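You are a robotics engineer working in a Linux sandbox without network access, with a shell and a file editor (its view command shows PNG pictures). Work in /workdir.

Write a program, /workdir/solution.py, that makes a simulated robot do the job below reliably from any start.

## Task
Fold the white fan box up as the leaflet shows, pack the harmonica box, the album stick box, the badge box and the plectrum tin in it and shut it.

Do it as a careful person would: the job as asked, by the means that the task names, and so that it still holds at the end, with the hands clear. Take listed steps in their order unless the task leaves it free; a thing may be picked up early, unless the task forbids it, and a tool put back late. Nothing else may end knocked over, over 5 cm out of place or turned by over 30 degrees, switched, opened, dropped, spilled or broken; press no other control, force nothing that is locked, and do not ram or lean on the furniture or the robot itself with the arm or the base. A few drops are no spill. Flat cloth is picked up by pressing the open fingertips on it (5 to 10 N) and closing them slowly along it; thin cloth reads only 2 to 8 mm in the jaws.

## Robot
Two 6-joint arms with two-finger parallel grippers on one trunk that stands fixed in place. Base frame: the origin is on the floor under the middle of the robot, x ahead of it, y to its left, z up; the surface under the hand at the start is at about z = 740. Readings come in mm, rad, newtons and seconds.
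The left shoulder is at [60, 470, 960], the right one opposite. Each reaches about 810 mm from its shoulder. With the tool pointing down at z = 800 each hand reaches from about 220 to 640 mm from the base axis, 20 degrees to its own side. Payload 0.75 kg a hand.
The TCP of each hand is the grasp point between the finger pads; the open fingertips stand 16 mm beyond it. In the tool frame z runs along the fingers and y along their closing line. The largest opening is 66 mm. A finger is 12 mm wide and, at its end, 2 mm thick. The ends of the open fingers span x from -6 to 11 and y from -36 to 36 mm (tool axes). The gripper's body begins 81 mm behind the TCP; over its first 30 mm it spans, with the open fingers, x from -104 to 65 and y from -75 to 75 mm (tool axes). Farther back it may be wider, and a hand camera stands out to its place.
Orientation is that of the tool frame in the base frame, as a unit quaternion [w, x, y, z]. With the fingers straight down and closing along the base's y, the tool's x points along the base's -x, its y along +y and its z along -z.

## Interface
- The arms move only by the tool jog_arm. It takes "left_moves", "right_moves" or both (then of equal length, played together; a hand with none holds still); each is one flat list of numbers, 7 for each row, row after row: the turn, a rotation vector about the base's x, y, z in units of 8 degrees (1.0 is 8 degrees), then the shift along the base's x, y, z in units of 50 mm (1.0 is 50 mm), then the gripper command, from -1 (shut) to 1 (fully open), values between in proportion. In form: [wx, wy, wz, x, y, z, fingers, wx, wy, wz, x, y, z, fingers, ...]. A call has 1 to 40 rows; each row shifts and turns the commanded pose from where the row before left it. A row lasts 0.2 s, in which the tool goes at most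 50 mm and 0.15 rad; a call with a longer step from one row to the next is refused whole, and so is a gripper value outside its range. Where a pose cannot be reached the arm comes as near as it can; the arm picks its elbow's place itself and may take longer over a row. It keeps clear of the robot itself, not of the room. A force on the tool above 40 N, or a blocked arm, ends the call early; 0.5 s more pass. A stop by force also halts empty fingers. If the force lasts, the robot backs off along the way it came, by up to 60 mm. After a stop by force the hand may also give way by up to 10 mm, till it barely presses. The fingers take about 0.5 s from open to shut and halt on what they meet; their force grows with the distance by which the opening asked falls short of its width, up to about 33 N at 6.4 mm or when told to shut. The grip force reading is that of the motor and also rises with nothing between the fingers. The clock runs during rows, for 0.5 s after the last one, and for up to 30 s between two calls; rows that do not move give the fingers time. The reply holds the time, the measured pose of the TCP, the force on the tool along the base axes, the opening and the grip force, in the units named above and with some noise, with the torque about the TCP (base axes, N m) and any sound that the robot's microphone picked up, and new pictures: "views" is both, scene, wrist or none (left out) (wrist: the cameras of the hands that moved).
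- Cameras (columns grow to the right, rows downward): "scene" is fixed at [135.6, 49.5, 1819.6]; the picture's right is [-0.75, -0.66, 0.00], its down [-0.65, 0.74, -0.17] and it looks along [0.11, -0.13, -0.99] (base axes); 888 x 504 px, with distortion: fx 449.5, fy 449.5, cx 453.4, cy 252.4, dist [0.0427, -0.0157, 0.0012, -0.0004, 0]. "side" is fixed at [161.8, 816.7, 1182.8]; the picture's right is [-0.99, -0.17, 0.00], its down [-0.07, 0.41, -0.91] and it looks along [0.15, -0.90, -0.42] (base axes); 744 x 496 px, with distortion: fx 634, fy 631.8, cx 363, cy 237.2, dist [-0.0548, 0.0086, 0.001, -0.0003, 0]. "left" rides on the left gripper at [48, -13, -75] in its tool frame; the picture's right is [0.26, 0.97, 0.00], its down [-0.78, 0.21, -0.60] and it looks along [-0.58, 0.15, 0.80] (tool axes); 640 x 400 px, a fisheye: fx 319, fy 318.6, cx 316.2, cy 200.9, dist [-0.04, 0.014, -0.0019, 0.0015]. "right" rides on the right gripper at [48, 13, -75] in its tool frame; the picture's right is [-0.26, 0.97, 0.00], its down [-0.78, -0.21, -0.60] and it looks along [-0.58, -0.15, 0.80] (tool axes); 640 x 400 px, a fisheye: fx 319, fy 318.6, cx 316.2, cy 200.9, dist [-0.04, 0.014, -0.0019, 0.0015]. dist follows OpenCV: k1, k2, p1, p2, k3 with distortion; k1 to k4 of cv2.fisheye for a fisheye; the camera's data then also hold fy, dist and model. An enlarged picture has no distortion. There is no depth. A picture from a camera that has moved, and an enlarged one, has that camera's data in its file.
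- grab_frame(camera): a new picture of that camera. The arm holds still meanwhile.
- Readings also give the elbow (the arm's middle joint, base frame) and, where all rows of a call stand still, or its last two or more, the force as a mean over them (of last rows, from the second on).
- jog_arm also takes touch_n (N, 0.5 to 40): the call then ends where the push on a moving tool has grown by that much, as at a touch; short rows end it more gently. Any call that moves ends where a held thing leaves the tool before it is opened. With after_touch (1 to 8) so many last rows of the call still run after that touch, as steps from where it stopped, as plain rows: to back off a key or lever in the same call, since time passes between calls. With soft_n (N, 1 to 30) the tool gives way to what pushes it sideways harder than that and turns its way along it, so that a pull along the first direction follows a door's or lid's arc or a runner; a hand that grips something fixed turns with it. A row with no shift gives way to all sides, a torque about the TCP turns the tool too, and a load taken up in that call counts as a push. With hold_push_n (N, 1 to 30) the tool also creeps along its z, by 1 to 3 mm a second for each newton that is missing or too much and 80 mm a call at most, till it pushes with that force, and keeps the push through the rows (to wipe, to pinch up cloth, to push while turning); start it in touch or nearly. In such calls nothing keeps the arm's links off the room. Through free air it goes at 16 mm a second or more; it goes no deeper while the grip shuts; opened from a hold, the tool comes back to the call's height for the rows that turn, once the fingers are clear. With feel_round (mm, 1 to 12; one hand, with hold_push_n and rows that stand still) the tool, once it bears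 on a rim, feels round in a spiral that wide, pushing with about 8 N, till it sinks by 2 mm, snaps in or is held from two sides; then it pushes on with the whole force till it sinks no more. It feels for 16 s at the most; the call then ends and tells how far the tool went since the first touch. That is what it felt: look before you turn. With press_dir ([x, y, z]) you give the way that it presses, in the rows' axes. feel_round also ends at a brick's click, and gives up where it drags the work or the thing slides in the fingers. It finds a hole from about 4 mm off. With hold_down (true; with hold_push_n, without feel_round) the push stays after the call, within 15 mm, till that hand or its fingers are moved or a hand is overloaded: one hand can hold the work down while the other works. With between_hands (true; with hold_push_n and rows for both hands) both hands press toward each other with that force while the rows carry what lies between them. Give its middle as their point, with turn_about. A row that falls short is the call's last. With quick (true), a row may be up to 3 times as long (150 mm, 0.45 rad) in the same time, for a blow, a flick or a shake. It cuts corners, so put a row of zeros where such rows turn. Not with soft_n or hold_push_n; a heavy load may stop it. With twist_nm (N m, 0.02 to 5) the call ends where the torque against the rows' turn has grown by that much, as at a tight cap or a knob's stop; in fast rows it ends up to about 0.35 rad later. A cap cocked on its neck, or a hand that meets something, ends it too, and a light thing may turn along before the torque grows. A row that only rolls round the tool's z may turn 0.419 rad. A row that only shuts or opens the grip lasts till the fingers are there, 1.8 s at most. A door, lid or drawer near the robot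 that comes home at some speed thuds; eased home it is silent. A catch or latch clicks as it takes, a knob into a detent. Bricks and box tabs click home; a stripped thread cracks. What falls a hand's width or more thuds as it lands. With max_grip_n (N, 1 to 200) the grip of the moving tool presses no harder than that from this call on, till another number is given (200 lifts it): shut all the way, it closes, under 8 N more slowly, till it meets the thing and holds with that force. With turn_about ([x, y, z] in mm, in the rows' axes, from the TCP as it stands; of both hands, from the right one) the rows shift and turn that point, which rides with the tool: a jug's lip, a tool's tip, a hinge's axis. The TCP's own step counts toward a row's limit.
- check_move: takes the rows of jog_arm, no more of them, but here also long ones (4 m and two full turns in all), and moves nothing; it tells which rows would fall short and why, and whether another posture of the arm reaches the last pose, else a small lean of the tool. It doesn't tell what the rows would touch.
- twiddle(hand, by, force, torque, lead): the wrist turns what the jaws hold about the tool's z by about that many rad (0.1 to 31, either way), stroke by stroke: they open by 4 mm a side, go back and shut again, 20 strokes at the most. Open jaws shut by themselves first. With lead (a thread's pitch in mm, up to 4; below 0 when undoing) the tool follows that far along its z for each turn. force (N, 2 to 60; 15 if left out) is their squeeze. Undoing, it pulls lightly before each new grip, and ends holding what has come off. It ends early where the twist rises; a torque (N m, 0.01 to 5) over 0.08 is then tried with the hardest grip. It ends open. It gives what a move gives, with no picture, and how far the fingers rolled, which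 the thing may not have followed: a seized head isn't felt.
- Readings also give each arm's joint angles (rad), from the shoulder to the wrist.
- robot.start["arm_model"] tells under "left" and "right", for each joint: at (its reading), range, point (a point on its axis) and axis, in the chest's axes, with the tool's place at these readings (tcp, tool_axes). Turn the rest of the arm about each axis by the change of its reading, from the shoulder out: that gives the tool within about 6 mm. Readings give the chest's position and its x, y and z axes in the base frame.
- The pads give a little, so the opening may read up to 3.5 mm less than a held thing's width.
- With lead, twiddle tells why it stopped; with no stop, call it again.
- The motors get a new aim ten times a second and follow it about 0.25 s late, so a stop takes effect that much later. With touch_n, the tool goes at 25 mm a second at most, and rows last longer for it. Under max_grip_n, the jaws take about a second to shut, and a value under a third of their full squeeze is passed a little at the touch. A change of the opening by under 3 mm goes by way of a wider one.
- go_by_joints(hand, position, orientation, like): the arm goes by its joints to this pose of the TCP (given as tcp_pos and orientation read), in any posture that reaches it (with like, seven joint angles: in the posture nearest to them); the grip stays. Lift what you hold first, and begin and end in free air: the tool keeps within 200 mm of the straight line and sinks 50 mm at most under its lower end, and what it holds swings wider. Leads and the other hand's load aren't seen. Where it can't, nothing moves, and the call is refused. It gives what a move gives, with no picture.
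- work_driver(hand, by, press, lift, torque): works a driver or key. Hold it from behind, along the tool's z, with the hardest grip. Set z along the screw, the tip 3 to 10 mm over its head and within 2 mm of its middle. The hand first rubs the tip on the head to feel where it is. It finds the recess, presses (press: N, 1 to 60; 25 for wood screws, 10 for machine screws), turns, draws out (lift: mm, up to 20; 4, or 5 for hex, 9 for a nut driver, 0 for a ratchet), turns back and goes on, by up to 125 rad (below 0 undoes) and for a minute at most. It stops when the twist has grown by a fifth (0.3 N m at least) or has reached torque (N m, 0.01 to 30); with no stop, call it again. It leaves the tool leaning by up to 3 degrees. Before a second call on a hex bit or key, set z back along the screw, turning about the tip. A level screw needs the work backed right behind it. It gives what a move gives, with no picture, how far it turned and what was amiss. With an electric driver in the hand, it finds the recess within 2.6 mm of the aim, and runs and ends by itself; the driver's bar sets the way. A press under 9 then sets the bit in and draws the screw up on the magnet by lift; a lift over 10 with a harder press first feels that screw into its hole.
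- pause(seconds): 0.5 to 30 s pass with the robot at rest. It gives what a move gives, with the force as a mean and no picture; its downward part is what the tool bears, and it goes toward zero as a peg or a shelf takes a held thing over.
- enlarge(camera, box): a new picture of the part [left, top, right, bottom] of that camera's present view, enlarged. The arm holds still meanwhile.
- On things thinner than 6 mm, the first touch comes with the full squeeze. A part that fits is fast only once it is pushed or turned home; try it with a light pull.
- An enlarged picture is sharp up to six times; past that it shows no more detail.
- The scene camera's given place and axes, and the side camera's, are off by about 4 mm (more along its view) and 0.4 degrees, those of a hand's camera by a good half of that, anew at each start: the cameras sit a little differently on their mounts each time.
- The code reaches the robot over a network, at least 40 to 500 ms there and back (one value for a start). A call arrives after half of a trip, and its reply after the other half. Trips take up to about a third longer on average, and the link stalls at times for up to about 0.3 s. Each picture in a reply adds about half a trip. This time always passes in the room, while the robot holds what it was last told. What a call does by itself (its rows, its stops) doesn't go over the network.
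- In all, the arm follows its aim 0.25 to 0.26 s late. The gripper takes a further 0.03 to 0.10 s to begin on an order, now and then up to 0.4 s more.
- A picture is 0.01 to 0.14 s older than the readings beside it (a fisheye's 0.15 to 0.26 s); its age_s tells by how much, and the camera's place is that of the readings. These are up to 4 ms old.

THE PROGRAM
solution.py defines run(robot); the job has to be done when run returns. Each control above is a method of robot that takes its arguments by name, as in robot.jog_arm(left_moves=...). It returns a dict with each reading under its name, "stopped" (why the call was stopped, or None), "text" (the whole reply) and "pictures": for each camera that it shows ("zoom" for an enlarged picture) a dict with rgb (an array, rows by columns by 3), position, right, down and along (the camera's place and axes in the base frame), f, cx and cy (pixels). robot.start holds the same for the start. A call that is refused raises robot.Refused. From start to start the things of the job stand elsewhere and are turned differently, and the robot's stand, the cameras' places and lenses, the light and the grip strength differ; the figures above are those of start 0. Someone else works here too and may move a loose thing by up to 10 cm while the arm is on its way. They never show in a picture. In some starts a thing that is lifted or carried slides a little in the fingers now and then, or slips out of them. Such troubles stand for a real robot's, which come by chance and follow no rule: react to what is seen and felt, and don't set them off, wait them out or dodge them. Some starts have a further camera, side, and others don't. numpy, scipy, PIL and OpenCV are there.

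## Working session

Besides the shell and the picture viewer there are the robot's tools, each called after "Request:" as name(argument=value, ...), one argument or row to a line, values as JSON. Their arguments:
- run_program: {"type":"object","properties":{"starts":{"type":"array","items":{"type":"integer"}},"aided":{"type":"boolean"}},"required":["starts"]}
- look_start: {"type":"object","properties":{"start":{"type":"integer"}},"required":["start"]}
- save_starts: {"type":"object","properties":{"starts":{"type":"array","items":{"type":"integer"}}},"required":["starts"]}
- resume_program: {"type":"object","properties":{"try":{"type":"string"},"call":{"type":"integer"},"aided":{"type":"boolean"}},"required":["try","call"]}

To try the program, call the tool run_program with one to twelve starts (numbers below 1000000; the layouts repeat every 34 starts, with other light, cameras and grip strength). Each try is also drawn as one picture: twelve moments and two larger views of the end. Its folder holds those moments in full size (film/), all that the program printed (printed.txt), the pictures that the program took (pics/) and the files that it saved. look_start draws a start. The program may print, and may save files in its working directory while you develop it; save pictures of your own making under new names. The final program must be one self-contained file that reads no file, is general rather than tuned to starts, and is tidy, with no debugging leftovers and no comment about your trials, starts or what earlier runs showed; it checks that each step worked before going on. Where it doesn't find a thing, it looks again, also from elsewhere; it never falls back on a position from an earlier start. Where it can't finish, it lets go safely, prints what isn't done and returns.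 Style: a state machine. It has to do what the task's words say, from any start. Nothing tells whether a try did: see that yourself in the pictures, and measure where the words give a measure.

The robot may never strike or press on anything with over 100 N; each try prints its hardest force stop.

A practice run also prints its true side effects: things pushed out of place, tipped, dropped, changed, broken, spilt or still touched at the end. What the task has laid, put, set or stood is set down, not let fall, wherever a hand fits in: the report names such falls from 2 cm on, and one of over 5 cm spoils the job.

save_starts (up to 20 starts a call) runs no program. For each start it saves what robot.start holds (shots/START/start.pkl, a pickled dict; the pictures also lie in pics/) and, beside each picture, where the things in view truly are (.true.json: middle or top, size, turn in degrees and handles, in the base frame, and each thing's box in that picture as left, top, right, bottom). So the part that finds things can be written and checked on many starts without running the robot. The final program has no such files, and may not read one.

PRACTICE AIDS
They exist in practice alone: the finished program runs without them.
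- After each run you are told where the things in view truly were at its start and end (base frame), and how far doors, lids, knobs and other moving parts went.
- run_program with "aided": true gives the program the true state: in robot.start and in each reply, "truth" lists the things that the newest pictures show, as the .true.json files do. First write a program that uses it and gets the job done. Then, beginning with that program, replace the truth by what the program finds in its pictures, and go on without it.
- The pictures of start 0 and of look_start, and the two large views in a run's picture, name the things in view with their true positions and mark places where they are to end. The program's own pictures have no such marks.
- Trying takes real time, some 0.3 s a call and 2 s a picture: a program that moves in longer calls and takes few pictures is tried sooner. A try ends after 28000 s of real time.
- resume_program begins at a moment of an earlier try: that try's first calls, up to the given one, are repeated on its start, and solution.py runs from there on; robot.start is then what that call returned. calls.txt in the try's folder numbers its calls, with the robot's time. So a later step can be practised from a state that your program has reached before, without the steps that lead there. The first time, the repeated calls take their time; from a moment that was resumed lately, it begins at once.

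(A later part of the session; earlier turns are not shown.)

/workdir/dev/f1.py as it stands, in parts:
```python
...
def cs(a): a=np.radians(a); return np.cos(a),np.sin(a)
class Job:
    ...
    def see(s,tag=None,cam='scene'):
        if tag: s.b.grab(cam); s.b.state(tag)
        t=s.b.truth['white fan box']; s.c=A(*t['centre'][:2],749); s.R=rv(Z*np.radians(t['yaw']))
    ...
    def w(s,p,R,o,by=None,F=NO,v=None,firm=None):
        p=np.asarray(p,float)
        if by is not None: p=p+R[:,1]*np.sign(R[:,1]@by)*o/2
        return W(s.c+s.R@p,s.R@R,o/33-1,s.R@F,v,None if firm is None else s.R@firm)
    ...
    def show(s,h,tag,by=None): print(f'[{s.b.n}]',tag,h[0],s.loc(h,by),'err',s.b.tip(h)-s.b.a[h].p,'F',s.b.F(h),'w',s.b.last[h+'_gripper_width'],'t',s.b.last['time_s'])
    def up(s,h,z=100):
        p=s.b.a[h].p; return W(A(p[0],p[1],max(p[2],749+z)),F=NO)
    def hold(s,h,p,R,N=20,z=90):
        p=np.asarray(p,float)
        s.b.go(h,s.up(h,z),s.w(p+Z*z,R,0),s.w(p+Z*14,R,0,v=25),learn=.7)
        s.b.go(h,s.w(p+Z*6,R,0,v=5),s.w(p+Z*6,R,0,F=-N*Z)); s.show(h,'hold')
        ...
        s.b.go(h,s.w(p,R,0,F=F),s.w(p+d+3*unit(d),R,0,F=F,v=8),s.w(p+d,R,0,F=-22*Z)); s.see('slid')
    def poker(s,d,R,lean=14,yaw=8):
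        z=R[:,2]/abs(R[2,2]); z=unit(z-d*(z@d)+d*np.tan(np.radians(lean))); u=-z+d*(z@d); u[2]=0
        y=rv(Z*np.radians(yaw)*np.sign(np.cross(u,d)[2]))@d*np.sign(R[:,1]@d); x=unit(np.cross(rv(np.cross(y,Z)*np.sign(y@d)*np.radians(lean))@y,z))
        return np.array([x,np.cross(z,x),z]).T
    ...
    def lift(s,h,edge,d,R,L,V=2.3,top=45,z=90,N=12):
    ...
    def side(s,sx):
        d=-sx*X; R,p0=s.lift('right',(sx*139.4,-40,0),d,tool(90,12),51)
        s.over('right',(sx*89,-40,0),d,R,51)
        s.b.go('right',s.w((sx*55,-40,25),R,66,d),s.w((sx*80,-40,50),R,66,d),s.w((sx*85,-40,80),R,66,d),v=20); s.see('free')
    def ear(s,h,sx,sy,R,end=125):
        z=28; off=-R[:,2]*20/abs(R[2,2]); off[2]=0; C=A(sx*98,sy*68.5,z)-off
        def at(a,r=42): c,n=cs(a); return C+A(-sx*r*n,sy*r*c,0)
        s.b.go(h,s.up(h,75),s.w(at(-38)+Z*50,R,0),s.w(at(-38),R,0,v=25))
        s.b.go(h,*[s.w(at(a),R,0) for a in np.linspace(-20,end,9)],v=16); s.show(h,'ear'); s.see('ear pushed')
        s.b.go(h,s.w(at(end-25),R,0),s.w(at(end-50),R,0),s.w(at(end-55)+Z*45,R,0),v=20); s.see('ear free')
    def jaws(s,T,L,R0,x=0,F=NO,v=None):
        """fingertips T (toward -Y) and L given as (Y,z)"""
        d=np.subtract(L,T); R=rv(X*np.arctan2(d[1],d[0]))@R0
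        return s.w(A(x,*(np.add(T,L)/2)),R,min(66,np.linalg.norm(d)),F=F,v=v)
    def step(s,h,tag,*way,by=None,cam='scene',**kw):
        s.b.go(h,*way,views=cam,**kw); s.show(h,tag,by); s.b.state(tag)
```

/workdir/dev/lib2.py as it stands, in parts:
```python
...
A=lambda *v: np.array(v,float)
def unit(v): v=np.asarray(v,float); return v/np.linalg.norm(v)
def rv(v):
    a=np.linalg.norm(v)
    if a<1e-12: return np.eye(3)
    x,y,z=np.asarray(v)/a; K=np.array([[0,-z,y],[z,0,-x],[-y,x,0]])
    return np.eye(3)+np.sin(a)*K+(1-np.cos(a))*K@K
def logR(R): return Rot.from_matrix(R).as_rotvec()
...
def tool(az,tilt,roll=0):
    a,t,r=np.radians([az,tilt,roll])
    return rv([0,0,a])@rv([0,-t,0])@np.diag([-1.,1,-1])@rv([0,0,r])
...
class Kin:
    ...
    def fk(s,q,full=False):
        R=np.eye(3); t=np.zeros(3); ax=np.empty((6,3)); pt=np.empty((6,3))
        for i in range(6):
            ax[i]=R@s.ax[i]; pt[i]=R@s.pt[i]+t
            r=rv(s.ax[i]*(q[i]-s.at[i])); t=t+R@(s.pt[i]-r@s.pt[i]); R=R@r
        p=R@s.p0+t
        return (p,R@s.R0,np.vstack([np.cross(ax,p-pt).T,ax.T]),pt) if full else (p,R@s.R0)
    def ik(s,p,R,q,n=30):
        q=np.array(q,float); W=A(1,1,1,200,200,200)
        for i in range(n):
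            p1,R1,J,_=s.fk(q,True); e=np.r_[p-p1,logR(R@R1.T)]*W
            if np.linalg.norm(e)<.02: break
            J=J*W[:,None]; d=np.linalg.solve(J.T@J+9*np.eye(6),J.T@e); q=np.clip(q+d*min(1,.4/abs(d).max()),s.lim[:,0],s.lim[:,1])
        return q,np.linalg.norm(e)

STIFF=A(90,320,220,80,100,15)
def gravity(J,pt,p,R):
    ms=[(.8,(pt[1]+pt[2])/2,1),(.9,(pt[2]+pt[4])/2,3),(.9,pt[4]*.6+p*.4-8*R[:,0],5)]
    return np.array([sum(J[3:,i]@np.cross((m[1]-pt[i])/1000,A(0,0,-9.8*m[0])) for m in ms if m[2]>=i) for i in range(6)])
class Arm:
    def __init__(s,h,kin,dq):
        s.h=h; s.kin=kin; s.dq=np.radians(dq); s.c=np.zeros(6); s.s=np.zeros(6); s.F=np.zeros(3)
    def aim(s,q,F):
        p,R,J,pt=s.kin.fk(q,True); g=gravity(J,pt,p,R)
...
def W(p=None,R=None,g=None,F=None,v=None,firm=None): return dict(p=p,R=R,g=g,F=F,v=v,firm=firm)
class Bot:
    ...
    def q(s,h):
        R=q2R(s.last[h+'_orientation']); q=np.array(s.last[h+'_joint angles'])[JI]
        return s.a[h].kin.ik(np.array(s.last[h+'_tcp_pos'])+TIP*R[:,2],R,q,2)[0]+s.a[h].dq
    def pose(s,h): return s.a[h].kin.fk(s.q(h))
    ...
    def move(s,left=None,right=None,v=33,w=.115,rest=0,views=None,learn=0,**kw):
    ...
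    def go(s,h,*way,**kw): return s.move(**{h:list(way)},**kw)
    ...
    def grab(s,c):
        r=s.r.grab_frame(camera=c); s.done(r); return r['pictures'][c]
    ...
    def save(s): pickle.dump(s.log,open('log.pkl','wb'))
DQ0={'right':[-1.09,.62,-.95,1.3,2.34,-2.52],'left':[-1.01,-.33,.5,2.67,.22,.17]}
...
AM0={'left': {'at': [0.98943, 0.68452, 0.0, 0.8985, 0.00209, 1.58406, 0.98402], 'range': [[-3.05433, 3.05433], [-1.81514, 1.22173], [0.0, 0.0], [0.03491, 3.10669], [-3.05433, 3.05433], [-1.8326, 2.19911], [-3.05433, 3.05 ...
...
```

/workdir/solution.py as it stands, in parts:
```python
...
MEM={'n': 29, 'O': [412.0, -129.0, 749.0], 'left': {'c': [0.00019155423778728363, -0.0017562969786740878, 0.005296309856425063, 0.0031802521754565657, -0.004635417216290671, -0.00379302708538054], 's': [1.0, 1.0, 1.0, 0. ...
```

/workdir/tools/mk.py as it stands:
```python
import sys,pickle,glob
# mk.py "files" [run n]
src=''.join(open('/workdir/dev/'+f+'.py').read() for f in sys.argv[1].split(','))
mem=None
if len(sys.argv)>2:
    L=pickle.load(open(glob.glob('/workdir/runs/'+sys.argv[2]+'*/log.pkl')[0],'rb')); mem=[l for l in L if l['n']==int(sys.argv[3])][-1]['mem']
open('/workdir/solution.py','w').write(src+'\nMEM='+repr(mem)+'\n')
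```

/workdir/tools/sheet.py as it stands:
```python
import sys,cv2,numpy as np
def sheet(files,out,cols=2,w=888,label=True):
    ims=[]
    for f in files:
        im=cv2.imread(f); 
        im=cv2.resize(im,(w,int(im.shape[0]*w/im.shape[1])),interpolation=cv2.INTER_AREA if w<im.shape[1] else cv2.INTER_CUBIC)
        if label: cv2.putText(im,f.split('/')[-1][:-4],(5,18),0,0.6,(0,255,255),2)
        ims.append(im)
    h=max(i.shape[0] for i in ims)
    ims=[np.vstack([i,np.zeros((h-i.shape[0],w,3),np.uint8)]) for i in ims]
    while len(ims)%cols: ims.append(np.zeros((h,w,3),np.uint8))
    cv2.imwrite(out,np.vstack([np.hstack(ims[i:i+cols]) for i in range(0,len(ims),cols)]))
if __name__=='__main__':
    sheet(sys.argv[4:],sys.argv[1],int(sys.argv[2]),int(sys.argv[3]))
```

Request:
resume_program(
  try="029_start0",
  call=29,
  aided=true,
)

```text
start 0: the program ran to its end; ended at 123 s after 53 calls; force stops 2, the hardest at 40 N; side effects: fan box back is still touched; picture: runs/030_start0/film.png
truly, at the start (base frame, mm): white fan box middle [412.0, -129.0, 750.0], turned 0.0 degrees; harmonica box middle [359.0, 318.0, 760.0], turned 108.0 degrees; white fan box inside top [412.0, -127.0, 752.0], turned 0.0 degrees; album stick box middle [311.0, -363.0, 758.0], turned -176.0 degrees; badge box middle [394.0, -443.0, 758.0], turned -158.0 degrees; plectrum tin middle [282.0, 212.0, 758.0], turned -55.0 degrees; white fan box left lid wing middle [308.0, 64.0, 750.0], turned to 0.0 degrees (shut 90.0, open 0.0); white fan box lid middle [412.0, 61.0, 750.0], turned to 0.0 degrees (shut 90.0, open 0.0); white fan box left back ear middle [298.0, -32.0, 750.0], turned to 0.0 degrees (shut 90.0, open 0.0); white fan box back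 wall middle [412.0, -31.0, 750.0], turned to -0.0 degrees (shut 90.0, open 0.0); packing project board middle [397.0, -70.0, 744.0], turned -90.0 degrees; white fan box lid flap middle [412.0, 148.0, 750.0], turned to 0.0 degrees (shut 90.0, open 0.0); white fan box left side middle [297.0, -129.0, 750.0], turned to 0.0 degrees (shut 90.0, open 0.0); white fan box right lid wing middle [516.0, 64.0, 750.0], turned to 0.0 degrees (shut 90.0, open 0.0); white fan box right back ear middle [526.0, -32.0, 750.0], turned to 0.0 degrees (shut 90.0, open 0.0); white fan box right side middle [527.0, -129.0, 750.0], turned to 0.0 degrees (shut 90.0, open 0.0)
truly, at the end (base frame, mm): white fan box middle [479.0, -180.0, 750.0], turned 9.0 degrees; harmonica box middle [359.0, 318.0, 760.0], turned 108.0 degrees; white fan box inside top [478.0, -179.0, 752.0], turned 9.0 degrees; album stick box middle [306.0, -377.0, 758.0], turned 174.0 degrees; badge box middle [394.0, -443.0, 758.0], turned -158.0 degrees; plectrum tin middle [282.0, 212.0, 758.0], turned -55.0 degrees; packing project board middle [397.0, -70.0, 744.0], turned -90.0 degrees; white fan box left back ear middle [368.0, -99.0, 775.0], turned to 1.2 degrees (shut 90.0, open 0.0); white fan box back wall middle [464.0, -84.0, 750.0], turned to 0.0 degrees (shut 90.0, open 0.0); white fan box lid middle [450.0, 7.0, 750.0], turned to 0.0 degrees (shut 90.0, open 0.0); white fan box left side middle [382.0, -195.0, 775.0], turned to 70.6 degrees (shut 90.0, open 0.0); white fan box inner wall middle [501.0, -327.0, 770.0], turned to 1.7 degrees (shut 90.0, open 0.0); white fan box left lid wing middle [347.0, -6.0, 751.0], turned to 0.2 degrees (shut 90.0, open 0.0); white fan box wall top middle [498.0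, -304.0, 753.0], turned to 35.9 degrees (shut 90.0, open 0.0); white fan box front wall middle [493.0, -277.0, 751.0], turned to 0.2 degrees (shut 90.0, open 0.0); white fan box right front ear middle [589.0, -262.0, 775.0], turned to 1.5 degrees (shut 90.0, open 0.0)
truly, parts that move: white fan box left lid wing turns from 90 (shut) to 0 (open) degrees: 0 at the start, 0 to 0.2 on the way, 0.2 at the end; white fan box lid turns from 90 (shut) to 0 (open) degrees: 0 at the start, -0.1 to 3 on the way, 0 at the end; white fan box left back ear turns from 90 (shut) to 0 (open) degrees: 0 at the start, -1.2 to 1.4 on the way, 1.2 at the end; white fan box back wall turns from 90 (shut) to 0 (open) degrees: -0 at the start, -0 to 2.6 on the way, 0 at the end; white fan box lid flap turns from 90 (shut) to 0 (open) degrees: 0 at the start, 0 to 0 on the way, 0 at the end; white fan box left side turns from 90 (shut) to 0 (open) degrees: 0 at the start, 0 to 134.3 on the way, 70.6 at the end; white fan box right lid wing turns from 90 (shut) to 0 (open) degrees: 0 at the start, 0 to 0 on the way, 0 at the end; white fan box right back ear turns from 90 (shut) to 0 (open) degrees: 0 at the start, -10 to 0.5 on the way, 0.3 at the end
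ter the stop); the commanded pose is now the measured one
[61] hold l [-30.3  79.4  70.1] err [0. 0. 0.] F [-2.2  1.4 -1.1] w 0.1 t 92.9
[63] swap box [ 64. -60.   2.] 7.0 0 {'ls': 70, 'lbe': 1, 'rs': 72, 'iw': 1, 'rfe': 1}
[67] edge r [   3.7 -181.6    1.2] err [-1.1 -3.3 -0.6] F [ 2.4 -7.3 -1.6] w 66.1 t 101.8
[68] primed box [ 65. -59.   1.] 7.0 0 {'ls': 70, 'lbe': 1, 'rs': 72, 'iw': 1, 'rfe': 1}
[70] edge r [   3.1 -179.3    1.2] err [-2.1 -1.2 -0. ] F [ 0.7 -7.4 -0.3] w 66.1 t 106.4
[71] lifted r [   5.8 -169.2   40.7] err [ 2.2  2.6 -0.6] F [ 0.7 -7.4 -2.1] w 66.1 t 109.3
[71]  box [ 66. -55.   6.] 8.0 3 {'bw': 2, 'ls': 70, 'lbe': 1, 'fw': 2, 'rs': 72, 'wt': 14, 'iw': 13, 'rfe': 1}
[72] (-150, 58) r [   6.3 -164.5   57.1] err [  8.6 -13.5  -1.1] F [ 1.2 -3.5 -2.9] w 55.2 t 110.5
[72] (-150, 58) box [ 66. -55.  11.] 8.0 6 {'bw': 2, 'ls': 70, 'lbe': 1, 'fw': 2, 'rs': 72, 'wt': 19, 'iw': 14, 'l': 3, 'rfe': 1}
[73] (-120, 72) r [   7.7 -129.1   72.1] err [ 9. -8.  0.] F [ 1.2 -3.7 -2.2] w 45.2 t 111.9
[73] (-120, 72) box [ 66. -52.   8.] 8.0 4 {'bw': 2, 'ls': 70, 'lbe': 1, 'fw': 2, 'rs': 72, 'wt': 59, 'iw': 16, 'l': 1, 'rfe': 1}
[74] (-90, 82) r [  3.6 -88.7  81.2] err [ 3.2  1.9 -0.7] F [ 0.3  0.1 -0.7] w 40.4 t 113.8
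[74] (-90, 82) box [ 67. -51.   1.] 9.0 0 {'ls': 70, 'lbe': 1, 'rs': 72, 'wt': 35, 'iw': 1, 'rfe': 1}
[75] (-70, 86) r [  5.1 -70.   86. ] err [ 4.9  0.3 -0. ] F [-1.2 -0.9  0.3] w 34.4 t 115.5
[75] (-70, 86) box [ 67. -51.   1.] 9.0 0 {'ls': 70, 'lbe': 1, 'rs': 72, 'wt': 35, 'iw': 1, 'rfe': 1}
[76] (-55, 82) r [  3.1 -57.1  80.7] err [ 3.2 -1.5 -1.3] F [-2.8 -2.2  1.1] w 30.3 t 117.1
[76] (-55, 82) box [ 67. -51.   1.] 9.0 0 {'ls': 70, 'lbe': 1, 'rs': 72, 'wt': 35, 'iw': 1, 'rfe': 1}
[77] (-42, 72) r [  2.2 -44.4  71. ] err [ 2.4 -2.  -1.1] F [-1.6 -1.1  0.2] w 30.3 t 118.3
[77] (-42, 72) box [ 67. -51.   1.] 9.0 0 {'ls': 70, 'lbe': 1, 'rs': 71, 'wt': 35, 'iw': 1, 'rfe': 1}
[78] (-33, 60) r [  2.  -36.6  58.2] err [ 2.4 -3.1 -2. ] F [-3.4 -1.4 -0.4] w 30.3 t 119.5
[78] (-33, 60) box [ 67. -51.   1.] 9.0 0 {'ls': 70, 'lbe': 1, 'rs': 71, 'wt': 35, 'iw': 1, 'rfe': 1}
[79] (-30, 50) r [  2.6 -34.6  50.2] err [ 3.2 -4.1  0.1] F [-1.8 -1.9  1.1] w 30.3 t 120.5
[79] (-30, 50) box [ 67. -51.   1.] 9.0 0 {'ls': 70, 'lbe': 1, 'rs': 71, 'wt': 35, 'iw': 1, 'rfe': 1}
[81] free r [   5.9 -145.5  108.8] err [ 5.   5.  -0.9] F [ 3.   1.4 -0.4] w 49.8 t 122.9
[81] free box [ 67. -51.   1.] 9.0 0 {'ls': 70, 'lbe': 1, 'rs': 71, 'wt': 35, 'iw': 1, 'rfe': 1}
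```

```bash
cd /workdir; R=$(ls -d runs/* | tail -1); cat $R/printed.txt | cut -c1-190 | head -32; python3 tools/sheet.py /tmp/s.png 3 600 $R/pics/*_side.png
```

```text
[32] free box [4. 0. 1.] 0.0 0 {'ls': 69, 'rs': 74, 'rbe': -2}
[35] ear r [-65.2 -36.7  27.6] err [-1.7  0.4 -0.4] F [-3.7 -3.1  1.6] w 0.0 t 56.9
[36] ear pushed box [18.  8.  1.] 5.0 0 {'ls': 111, 'lfe': 1, 'rs': 73, 'rbe': -2, 'iw': 1}
[38] ear free box [19.  8.  1.] 6.0 0 {'ls': 70, 'lbe': -1, 'rs': 73, 'rbe': -2, 'iw': 1}
[40] ear r [ 67.6 -40.5  30.8] err [ 4.4 -2.9  2.8] F [-1.  -1.3  2.5] w 0.0 t 64.4
[41] ear pushed box [18.  9.  1.] 5.0 0 {'ls': 70, 'lbe': -1, 'rs': 128, 'rbe': -2, 'iw': 1}
[43] ear free box [18.  8.  1.] 5.0 0 {'ls': 70, 'lbe': -1, 'rs': 74, 'rbe': -2, 'iw': 1, 'rfe': 1}
   46 ['stopped in row 4 (right hand): the force on the tool passed its limit at 40 N (the readings are from after the stop) (hand on the other arm); the commanded pose is now the measured o
  STOP stopped in row 4 (right hand): the force on the tool passed its limit at 40 N (the readings are from after the stop) (hand on the other arm); the commanded pose is now the measured on
[46] hold r [ 12.6 -14.7  37.4] err [0. 0. 0.] F [-1.  -2.1  4.5] w 0.0 t 70.9
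   47 ['stopped in row 7 (left hand): the arm was blocked (hand on the other arm); the commanded pose is now the measured one']
  STOP stopped in row 7 (left hand): the arm was blocked (hand on the other arm); the commanded pose is now the measured one
[48] swap box [18.  8.  1.] 5.0 0 {'ls': 70, 'lbe': -1, 'rs': 74, 'rbe': -2, 'iw': 1, 'rfe': 1}
[50] ear l [70.7 30.3 28.1] err [ 2.3 -0.7  0.1] F [-4.1  5.4  1.7] w 0.1 t 78.2
[51] ear pushed box [-38. -44.   2.] 4.0 0 {'ls': 70, 'lbe': -1, 'rs': 74, 'iw': 1, 'rfe': 1}
[53] ear free box [-53. -43.   2.] 9.0 0 {'ls': 70, 'lbe': -1, 'rs': 72, 'iw': 1, 'rfe': 1}
   54 ["left hand out of reach, approached as far as the arm can: row 10 (row 10: the arm would meet the robot's body; short by 19.0 mm and 0.0 rad)"]
[55] ear l [-57.4  29.   48.3] err [ 1.8 -2.  20.3] F [-1.4  5.1  1.3] w 0.1 t 86.4
[56] ear pushed box [ 11. -67.   2.] 9.0 0 {'ls': 67, 'lbe': 1, 'rs': 72, 'iw': 1, 'rfe': 1}
[58] ear free box [ 64. -60.   2.] 7.0 0 {'ls': 70, 'lbe': 1, 'rs': 72, 'iw': 1, 'rfe': 1}
  IK left [ 59.1 -20.3  90. ] 106.1 [ 1.   1.2  0.   0.1  1.1 -0.2]
  IK left [ 59.1 -20.3  71. ] 117.5 [ 1.   1.2  0.   0.1  1.2 -0.1]
  IK left [ 59.1 -20.3  52. ] 130.2 [ 1.   1.2  0.   0.1  1.2 -0.1]
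  IK left [ 59.1 -20.3  33. ] 144.6 [ 1.   1.2  0.   0.1  1.3 -0.1]
  IK left [ 59.1 -20.3  14. ] 161.3 [ 1.   1.2  0.   0.1  1.4 -0.1]
   60 ['left hand out of reach, approached as far as the arm can: row 5 (row 5: the arm is stretched; short by 13.0 mm and 0.017 rad)']
  IK left [ 59.1 -20.3  10. ] 165.2 [ 1.   1.2  0.   0.1  1.4 -0.1]
  IK left [ 59.1 -20.3   6. ] 169.2 [ 1.   1.2  0.   0.1  1.4 -0.1]
  IK left [ 59.1 -20.3   6. ] 169.2 [ 1.   1.2  0.   0.1  1.4 -0.1]
  IK left [ 59.1 -20.3   6. ] 169.2 [ 1.   1.2  0.   0.1  1.4 -0.1]
  IK left [ 59.1 -20.3   6. ] 169.2 [ 1.   1.2  0.   0.1  1.4 -0.1]
   61 ['stopped in row 3 (right hand): the force on the tool passed its limit at 40 N (the readings are from after the stop); the commanded pose is now the measured one']
```

View /tmp/s.png

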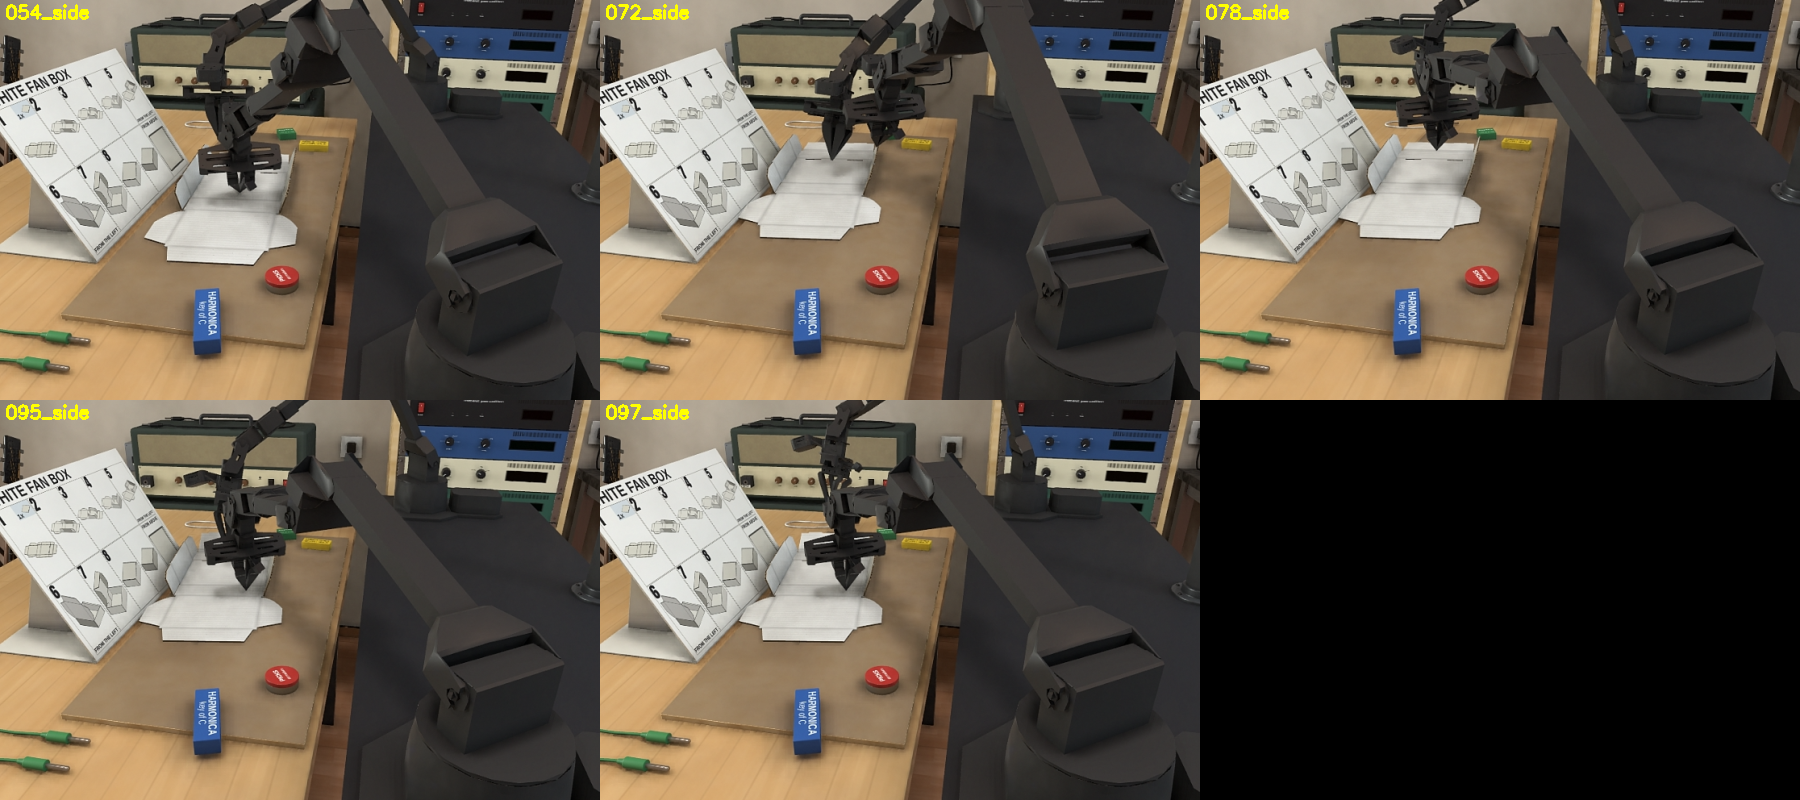

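```bash
cd /workdir
python3 - <<'E'
s=open('dev/f1.py').read()
i=s.index('    def ear('); k=s.index('    def jaws(')
s=s[:i]+'''    def ear(s,h,sx,sy,end=135,r=42,o=36):
        d=-sx*X
        def at(a,dz=0):
            c,n=cs(a); R=rv(np.cross(d,Z)*np.radians(np.interp(a,[20,130],[4,-8])))@tool(-sy*90,28)
            return s.w(A(sx*(94-r*n),sy*(68.5+r*c),np.interp(a,[0,90],[13,19])+dz)+6*R[:,0],R,o,d)
        s.b.go(h,s.up(h,75),at(-38,62),{**at(-38),'v':22})
        for a0,a1 in((-20,30),(45,90),(105,end)): s.step(h,f'ear {a1}',*[at(a) for a in np.arange(a0,a1+1,15 if a0>0 else 25)],v=14,by=d)
        s.step(h,'ear free',at(end-25),at(end-50),at(end-75),at(end-85,15),at(end-85,55),v=20,by=d)
'''+s[k:]
s=s.replace("(sx*139.4,-40,0),d,tool(90,12),51","(sx*139.4,-42,0),d,tool(90,17),51")
open('dev/f1.py','w').write(s)
E
cat > dev/e15.py <<'E'
def run(robot):
    b=Bot(robot,DQ0,MEM); b.grab('scene'); j=Job(b); d=X; R=j.poker(d,tool(90,12))
    b.go('right',j.w((-80,-40,50),R,66,d),j.w((-85,-40,80),R,66,d),v=20); j.see('free')
    j.ear('right',-1,-1); j.see(); j.ear('right',1,-1); b.grab('side')
    b.move(left=[W(F=NO),j.up('left',90),j.w((0,130,100),tool(-70,35),0)],right=[j.w((0,-110,90),tool(80,35),0)]); j.see('swap')
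    j.hold('right',(0,-30,0),tool(80,35),28); j.see('held')
    j.ear('left',1,1); j.see(); j.ear('left',-1,1); b.grab('side')
    b.move(right=[W(F=NO),j.up('right',90),j.w((0,-150,100),tool(40,10),66)],left=[j.w((0,110,90),tool(-70,35),0)]); j.see('swap')
    j.hold('left',(0,35,0),tool(-70,40),28); j.see('held'); b.grab('side')
    b.save()
E
python3 tools/mk.py lib2,f1,e15 029 29
```

```text
(no output)
```

Request:
resume_program(
  try="029_start0",
  call=29,
  aided=true,
)

```text
start 0: the program ran to its end; ended at 107 s after 36 calls; force stops 0; side effects: none; picture: runs/031_start0/film.png
truly, at the start (base frame, mm): white fan box middle [412.0, -129.0, 750.0], turned 0.0 degrees; harmonica box middle [359.0, 318.0, 760.0], turned 108.0 degrees; white fan box inside top [412.0, -127.0, 752.0], turned 0.0 degrees; album stick box middle [311.0, -363.0, 758.0], turned -176.0 degrees; badge box middle [394.0, -443.0, 758.0], turned -158.0 degrees; plectrum tin middle [282.0, 212.0, 758.0], turned -55.0 degrees; white fan box left lid wing middle [308.0, 64.0, 750.0], turned to 0.0 degrees (shut 90.0, open 0.0); white fan box lid middle [412.0, 61.0, 750.0], turned to 0.0 degrees (shut 90.0, open 0.0); white fan box left back ear middle [298.0, -32.0, 750.0], turned to 0.0 degrees (shut 90.0, open 0.0); white fan box back wall middle [412.0, -31.0, 750.0], turned to -0.0 degrees (shut 90.0, open 0.0); packing project board middle [397.0, -70.0, 744.0], turned -90.0 degrees; white fan box lid flap middle [412.0, 148.0, 750.0], turned to 0.0 degrees (shut 90.0, open 0.0); white fan box left side middle [297.0, -129.0, 750.0], turned to 0.0 degrees (shut 90.0, open 0.0); white fan box right lid wing middle [516.0, 64.0, 750.0], turned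 to 0.0 degrees (shut 90.0, open 0.0); white fan box right back ear middle [526.0, -32.0, 750.0], turned to 0.0 degrees (shut 90.0, open 0.0); white fan box right side middle [527.0, -129.0, 750.0], turned to 0.0 degrees (shut 90.0, open 0.0)
truly, at the end (base frame, mm): white fan box middle [414.0, -130.0, 750.0], turned 0.0 degrees; harmonica box middle [359.0, 318.0, 760.0], turned 108.0 degrees; white fan box inside top [414.0, -129.0, 752.0], turned 0.0 degrees; album stick box middle [311.0, -363.0, 758.0], turned -176.0 degrees; badge box middle [394.0, -443.0, 758.0], turned -158.0 degrees; plectrum tin middle [282.0, 212.0, 758.0], turned -55.0 degrees; white fan box inner wall middle [415.0, -285.0, 751.0], turned to -0.0 degrees (shut 90.0, open 0.0); white fan box wall top middle [414.0, -256.0, 751.0], turned to -0.0 degrees (shut 90.0, open 0.0); white fan box front wall middle [414.0, -227.0, 751.0], turned to 0.0 degrees (shut 90.0, open 0.0); white fan box left back ear middle [310.0, -34.0, 772.0], turned to -0.4 degrees (shut 90.0, open 0.0); white fan box right front ear middle [486.0, -208.0, 784.0], turned to 70.0 degrees (shut 90.0, open 0.0); white fan box left front ear middle [334.0, -211.0, 786.0], turned to 65.8 degrees (shut 90.0, open 0.0); white fan box left lid wing middle [309.0, 62.0, 751.0], turned to 0.0 degrees (shut 90.0, open 0.0); white fan box lid middle [413.0, 59.0, 751.0], turned to -0.0 degrees (shut 90.0, open 0.0); white fan box back wall middle [413.0, -33.0, 751.0], turned to 0.0 degrees (shut 90.0, open 0.0); packing project board middle [397.0, -70.0, 744.0], turned -90.0 degrees
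truly, parts that move: white fan box left lid wing turns from 90 (shut) to 0 (open) degrees: 0 at the start, 0 to 0 on the way, 0 at the end; white fan box lid turns from 90 (shut) to 0 (open) degrees: 0 at the start, -0.1 to 0 on the way, -0 at the end; white fan box left back ear turns from 90 (shut) to 0 (open) degrees: 0 at the start, -0.4 to 0 on the way, -0.4 at the end; white fan box back wall turns from 90 (shut) to 0 (open) degrees: -0 at the start, -0 to 0.2 on the way, 0 at the end; white fan box lid flap turns from 90 (shut) to 0 (open) degrees: 0 at the start, 0 to 0 on the way, 0 at the end; white fan box left side turns from 90 (shut) to 0 (open) degrees: 0 at the start, 0 to 134.3 on the way, 57.4 at the end; white fan box right lid wing turns from 90 (shut) to 0 (open) degrees: 0 at the start, 0 to 0 on the way, 0 at the end; white fan box right back ear turns from 90 (shut) to 0 (open) degrees: 0 at the start, -2.1 to 0 on the way, -2.1 at the end
  136.6  165.1] err [-73.6  68.3 141.8] F [ 2.6 -3.3 -0.2] w 36.1 t 93.5
[56] ear 90 box [ 2. -1.  1.] 0.0 0 {'ls': 57, 'lfe': 65, 'rs': 69, 'rbe': -2, 'rfe': 70}
  IK left [-33.8  61.9  14.5] 235.7 [ 0.9  1.2  0.   0.5  2.2 -0.2]
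  IK left [-38.1  51.8  14. ] 234.5 [ 0.9  1.2  0.   0.5  2.2 -0.2]
  IK left [-44.9  43.1  13.7] 228.9 [ 0.9  1.2  0.   0.5  2.2 -0.3]
[57] ear 135 l [-127.7  129.5  169.7] err [-65.3  88.7 147.4] F [-1.5  2.5  0.2] w 36.1 t 95.1
[57] ear 135 box [ 2. -1.  1.] 0.0 0 {'ls': 57, 'lfe': 65, 'rs': 69, 'rbe': -2, 'rfe': 70}
  IK left [-34.9  58.4  14.4] 235.2 [ 0.9  1.2  0.   0.5  2.2 -0.2]
  IK left [-32.3  76.5  14.9] 239.9 [ 0.9  1.2  0.   0.5  2.2 -0.1]
  IK left [-37.6  93.8  14.1] 250.4 [0.9 1.2 0.  0.5 2.2 0. ]
  IK left [-41.8  99.8  28.7] 244.0 [1.  1.2 0.  0.4 2.2 0. ]
  IK left [-41.8  99.8  48.7] 230.1 [1.  1.2 0.  0.4 2.2 0. ]
  IK left [-41.8  99.8  68.7] 218.0 [ 1.   1.2  0.   0.4  2.2 -0. ]
[58] ear free l [-130.5  129.   163.9] err [-72.   35.9  88. ] F [ 0.6 -3.3  0.9] w 36.1 t 97.1
[58] ear free box [ 2. -1.  1.] 0.0 0 {'ls': 57, 'lfe': 65, 'rs': 69, 'rbe': -2, 'rfe': 70}
  IK left [-30.8 102.1  74.1] 222.2 [0.9 1.2 0.  0.4 2.2 0.1]
  IK left [-19.9 104.4  79.4] 224.9 [0.9 1.2 0.  0.4 2.2 0.1]
  IK left [ -8.9 106.7  84.7] 226.6 [0.9 1.2 0.  0.3 2.2 0.1]
  IK left [  2. 109.  90.] 227.4 [0.9 1.2 0.  0.3 2.2 0.2]
[61] swap box [ 2. -1.  1.] 0.0 0 {'ls': 57, 'lfe': 65, 'rs': 69, 'rbe': -2, 'rfe': 70}
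  IK left [  2. 109.  90.] 226.5 [0.9 1.2 0.  0.3 2.2 0.1]
  IK left [ 2. 84. 90.] 232.2 [0.9 1.2 0.  0.2 2.2 0.1]
  IK left [ 2. 59. 90.] 242.5 [ 0.9  1.2  0.   0.2  2.2 -0. ]
  IK left [ 2. 34. 90.] 255.8 [ 1.   1.2  0.   0.2  2.2 -0.1]
  IK left [ 2. 34. 71.] 261.2 [ 1.   1.2  0.   0.2  2.2 -0. ]
  IK left [ 2. 34. 52.] 267.9 [ 1.   1.2  0.   0.2  2.2 -0. ]
  IK left [ 2. 34. 33.] 275.8 [ 1.   1.2  0.   0.2  2.2 -0. ]
  IK left [ 2. 34. 14.] 284.8 [ 1.   1.2  0.   0.2  2.2 -0. ]
  IK left [ 2. 34. 10.] 286.8 [ 1.   1.2  0.   0.2  2.2 -0. ]
  IK left [ 2. 34.  6.] 288.8 [ 1.   1.2  0.   0.2  2.2 -0. ]
  IK left [ 2. 34.  6.] 288.8 [ 1.   1.2  0.   0.2  2.2 -0. ]
  IK left [ 2. 34.  6.] 288.8 [ 1.   1.2  0.   0.2  2.2 -0. ]
  IK left [ 2. 34.  6.] 288.8 [ 1.   1.2  0.   0.2  2.2 -0. ]
  IK left [ 2. 34.  6.] 288.8 [ 1.   1.2  0.   0.2  2.2 -0. ]
[63] hold l [-97.2 162.5 119.1] err [-97.2 127.5 113.1] F [ 1.1 -0.7  1.7] w 0.0 t 105.9
[64] held box [ 2. -1.  1.] 0.0 0 {'ls': 57, 'lfe': 65, 'rs': 69, 'rbe': -2, 'rfe': 70}
```

```bash
cd /workdir; R=$(ls -d runs/* | tail -1); cat $R/printed.txt | cut -c1-190 | head -16; python3 tools/sheet.py /tmp/s.png 3 600 $R/pics/*_side.png
```

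```text
[32] free box [4. 0. 1.] 0.0 0 {'ls': 69, 'rs': 74, 'rbe': -2}
[34] ear 30 r [ -75.3 -108.5   12.5] err [-2.3  1.9  0.2] F [-3.3 -0.4  1. ] w 36.3 t 55.4
[34] ear 30 box [3. 0. 1.] 0.0 0 {'ls': 78, 'lfe': 26, 'rs': 74, 'rbe': -2}
[35] ear 90 r [-52.4 -75.4  16.7] err [-0.3 -1.5  0.5] F [-2.1 -2.5  0.2] w 36.0 t 57.0
[35] ear 90 box [3. 0. 1.] 0.0 0 {'ls': 70, 'lfe': 86, 'rs': 74, 'rbe': -2}
[36] ear 135 r [-63.2 -44.7  16.4] err [ 1.5 -0.5  0.2] F [-1.4 -1.4  0.7] w 35.9 t 58.5
[36] ear 135 box [3. 0. 1.] 0.0 0 {'ls': 57, 'lfe': 129, 'rs': 74, 'rbe': -2}
[37] ear free r [ -62.  -100.6   69.2] err [-0.2  0.4  0.6] F [-0.4  0.1 -2.3] w 36.1 t 60.5
[37] ear free box [3. 0. 1.] 0.0 0 {'ls': 57, 'lfe': 65, 'rs': 74, 'rbe': -2}
[39] ear 30 r [  74.4 -112.5   11.9] err [ 1.4 -2.3 -0.2] F [ 3.3  1.3 -2.4] w 36.2 t 64.9
[39] ear 30 box [3. 0. 1.] 0.0 0 {'ls': 57, 'lfe': 65, 'rs': 78, 'rbe': -2, 'rfe': 24}
[40] ear 90 r [ 51.  -75.   15.3] err [-1.3 -1.5 -0.9] F [ 2.7 -0.3 -2.2] w 36.2 t 66.5
[40] ear 90 box [3. 0. 1.] 0.0 0 {'ls': 57, 'lfe': 65, 'rs': 75, 'rbe': -2, 'rfe': 87}
[41] ear 135 r [ 63.6 -43.8  15.8] err [-1.   0.2 -0.3] F [-3.  -2.   1.6] w 35.8 t 67.9
[41] ear 135 box [3. 0. 1.] 0.0 0 {'ls': 57, 'lfe': 65, 'rs': 70, 'rbe': -2, 'rfe': 138}
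[42] ear free r [  60.7 -100.1   67.2] err [-1.   0.5 -1.3] F [-0.7  0.4 -1.9] w 35.8 t 69.9
```

View /tmp/s.png

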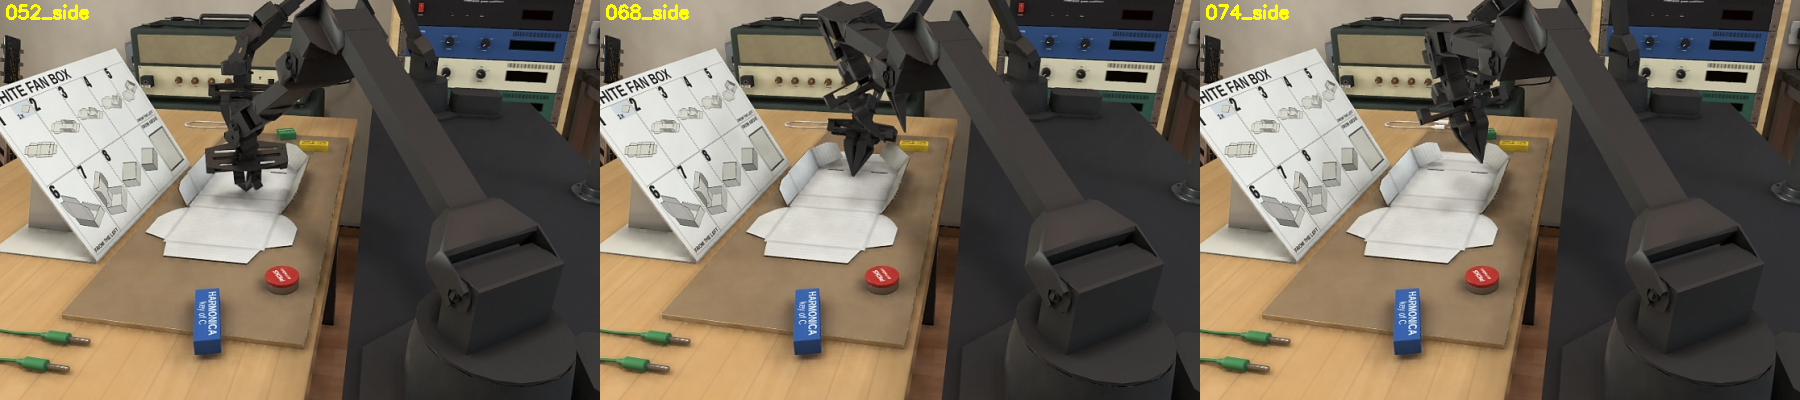

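```bash
cd /workdir; R=$(ls -d runs/* | tail -1); cat $R/printed.txt | cut -c1-190 | sed -n 17,40p
```

```text
[42] ear free box [3. 0. 1.] 0.0 0 {'ls': 57, 'lfe': 65, 'rs': 69, 'rbe': -2, 'rfe': 70}
[45] swap box [3. 0. 1.] 0.0 0 {'ls': 57, 'lfe': 65, 'rs': 69, 'rbe': -2, 'rfe': 70}
[47] hold r [  1.  -26.7   7.1] err [1.  3.3 1.1] F [ 5.9  4.2 24.5] w 0.2 t 77.7
[48] held box [3. 0. 1.] 0.0 0 {'ls': 57, 'lfe': 65, 'rs': 69, 'rbe': -2, 'rfe': 70}
  IK left [104.7 106.9  73.4] 61.9 [ 0.7  1.1  0.5  0.4  1.2 -1. ]
  IK left [104.7 106.9  52.8] 120.0 [ 0.7  1.2  0.   0.4  1.5 -0.8]
  IK left [104.7 106.9  32.1] 134.5 [ 0.7  1.2  0.   0.4  1.5 -0.8]
  IK left [104.7 106.9  11.4] 151.4 [ 0.7  1.2  0.   0.4  1.6 -0.8]
  IK left [ 93.2 113.3  11.4] 158.8 [ 0.7  1.2  0.   0.4  1.8 -0.7]
  IK left [ 84.2 114.5  11.6] 174.7 [ 0.7  1.2  0.   0.4  1.9 -0.6]
  IK left [ 75.2 115.6  11.8] 191.6 [ 0.7  1.2  0.   0.5  2.  -0.6]
  IK left [ 66.5 112.9  12.4] 203.6 [ 0.7  1.2  0.   0.5  2.1 -0.5]
  IK left [ 57.9 110.2  13.1] 214.6 [ 0.7  1.2  0.   0.5  2.1 -0.5]
[50] ear 30 l [ -6.5 182.  143.4] err [-77.2  69.7 138.7] F [-3.6  1.8 -0.8] w 36.1 t 82.3
[50] ear 30 box [3. 0. 1.] 0.0 0 {'ls': 57, 'lfe': 65, 'rs': 69, 'rbe': -2, 'rfe': 70}
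  IK left [ 49.2 103.5  13.6] 224.9 [ 0.8  1.2  0.   0.4  2.2 -0.5]
  IK left [42.6 94.8 14.1] 229.4 [ 0.8  1.2  0.   0.4  2.2 -0.5]
  IK left [38.5 84.7 14.6] 228.5 [ 0.8  1.2  0.   0.4  2.2 -0.5]
  IK left [37.2 73.8 15. ] 222.7 [ 0.8  1.2  0.   0.3  2.1 -0.5]
[51] ear 90 l [-27.1 162.6 131.8] err [-78.   87.1 123.5] F [ 3.1 -5.6 -1.1] w 36.1 t 83.9
[51] ear 90 box [ 2. -1.  1.] 0.0 0 {'ls': 57, 'lfe': 65, 'rs': 69, 'rbe': -2, 'rfe': 70}
  IK left [38.8 62.9 14.5] 213.0 [ 0.9  1.2  0.   0.3  2.1 -0.5]
  IK left [43.1 52.8 14. ] 198.5 [ 0.9  1.2  0.   0.2  2.  -0.6]
  IK left [49.9 44.1 13.7] 176.6 [ 0.9  1.2  0.   0.2  1.8 -0.6]
```

```bash
cd /workdir
python3 - <<'E'
s=open('dev/lib2.py').read()
i=s.index('    def ik('); k=s.index('STIFF=')
s=s[:i]+'''    def ik(s,p,R,q,n=30):
        S,E,C=s.pt[[1,2,4]]; a,b=np.linalg.norm(E-S),np.linalg.norm(C-E)
        def polar(w):
            r=min(np.linalg.norm(w),a+b-.1); u=np.arccos(w[2]/np.linalg.norm(w))-np.arccos((a*a+r*r-b*b)/(2*a*r))
            return A(np.arctan2(w[1],w[0])*s.ax[0,2],u,np.pi-np.arccos((a*a+b*b-r*r)/(2*a*b)))
        q=np.array(q,float); w=p+R@s.R0.T@(C-s.p0)-S; q[:3]=s.at[:3]+polar(w)-polar(C-S)
        for i in range(40):
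            if q[1]<s.lim[1,1]-.01: break
            w[:2]*=.997; q[:3]=s.at[:3]+polar(w)-polar(C-S)
        for i in range(n):
            p1,R1,J,_=s.fk(q,True); e=logR(R@R1.T)
            if np.linalg.norm(e)<1e-5: break
            J=J[3:,3:]; d=np.linalg.solve(J.T@J+1e-4*np.eye(3),J.T@e); q[3:]=np.clip(q[3:]+d*min(1,.5/abs(d).max()),s.lim[3:,0],s.lim[3:,1])
        return q,np.linalg.norm(p-p1)+200*np.linalg.norm(e)

'''+s[k:]
s=s.replace("R,q,2)[0]+s.a[h].dq","R,q,4)[0]+s.a[h].dq")
open('dev/lib2.py','w').write(s)
s=open('dev/f1.py').read()
i=s.index('    def hold('); k=s.index('    def poker(')
s=s[:i]+'''    def hold(s,h,p,R,N=20,z=90,o=50):
        p=np.asarray(p,float)+Z*(3+5.5*abs(R[2,0]))
        s.b.go(h,s.up(h,z),s.w(p+Z*z,R,o),s.w(p+Z*8,R,o,v=25),learn=.7)
        s.b.go(h,s.w(p,R,o,v=5),s.w(p,R,o,F=-N*Z)); s.show(h,'hold')
    def slide(s,h,d,N=22):
        p=s.b.a[h].p; d=s.R@np.asarray(d,float); F=5*unit(d)-12*Z
        s.b.go(h,W(p,F=F),W(p+d+2*unit(d),F=F,v=8),W(p+d,F=-N*Z)); s.see('slid')
'''+s[k:]
open('dev/f1.py','w').write(s)
E
cat dev/lib2.py > /tmp/t.py; cat >> /tmp/t.py <<'E'
rng=np.random.default_rng(0)
for h in AM0:
    k=Kin(AM0[h],A(0,0,960)); E=[]
    for i in range(200):
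        q=A(rng.uniform(-.3,1.3),rng.uniform(0,1.2),rng.uniform(.2,2),rng.uniform(-1,1),rng.uniform(.5,2),rng.uniform(-2,2)); p,R=k.fk(q)
        q1,e=k.ik(p,R,q+rng.normal(0,.1,6)); E.append((e,abs(q1-q).max()))
    print(h,np.max(E,0)*[1,1000]); print(k.ik(A(517,-22,822),tool(-90,28) if h=='left' else tool(90,0),k.at))
E
python3 /tmp/t.py
cat > dev/e15.py <<'E'
def run(robot):
    b=Bot(robot,DQ0,MEM); b.grab('scene'); j=Job(b)
    b.move(left=[W(F=NO),j.up('left',90),j.w((0,130,100),tool(-70,35),0)],right=[j.w((0,-110,90),tool(90,35),50)]); j.see('swap')
    j.hold('right',(0,-30,0),tool(90,35),20); j.see('held'); j.slide('right',(-14,22,0),28)
    j.ear('left',1,1); j.see(); j.ear('left',-1,1); b.grab('side')
    b.move(right=[W(F=NO),j.up('right',90),j.w((0,-150,100),tool(40,10),66)],left=[j.w((0,110,90),tool(-90,35),50)]); j.see('swap')
    j.hold('left',(0,35,0),tool(-90,40),28); j.see('held'); b.grab('side')
    R,p0=j.lift('right',(0,-178.2,0),Y,tool(0,10),107,V=1.4,top=22)
    for y,z,o in((-150,58,55),(-120,72,45),(-90,82,40),(-70,86,35),(-55,82,30),(-42,72,30),(-33,60,30),(-30,50,30)):
        j.step('right',(y,z),j.w((0,y,z),R,o,Y,v=12),by=Y)
    b.grab('side')
    j.step('right','free',j.w((0,-45,78),R,30,Y,v=12),j.w((0,-90,100),R,40,Y),j.w((0,-150,110),R,50,Y),by=Y); b.grab('side')
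    b.save()
E
python3 tools/mk.py lib2,f1,e15 031 42
```

```text
left [0.1 7.4]
(array([ 0.7,  1.2,  0.4,  0.4,  1.3, -0.9]), np.float64(0.08181477969091579))
right [ 0.2 30.7]
(array([ 0.8,  1.2,  0.3, -0. ,  1.6, -0.8]), np.float64(40.94886936462097))
```

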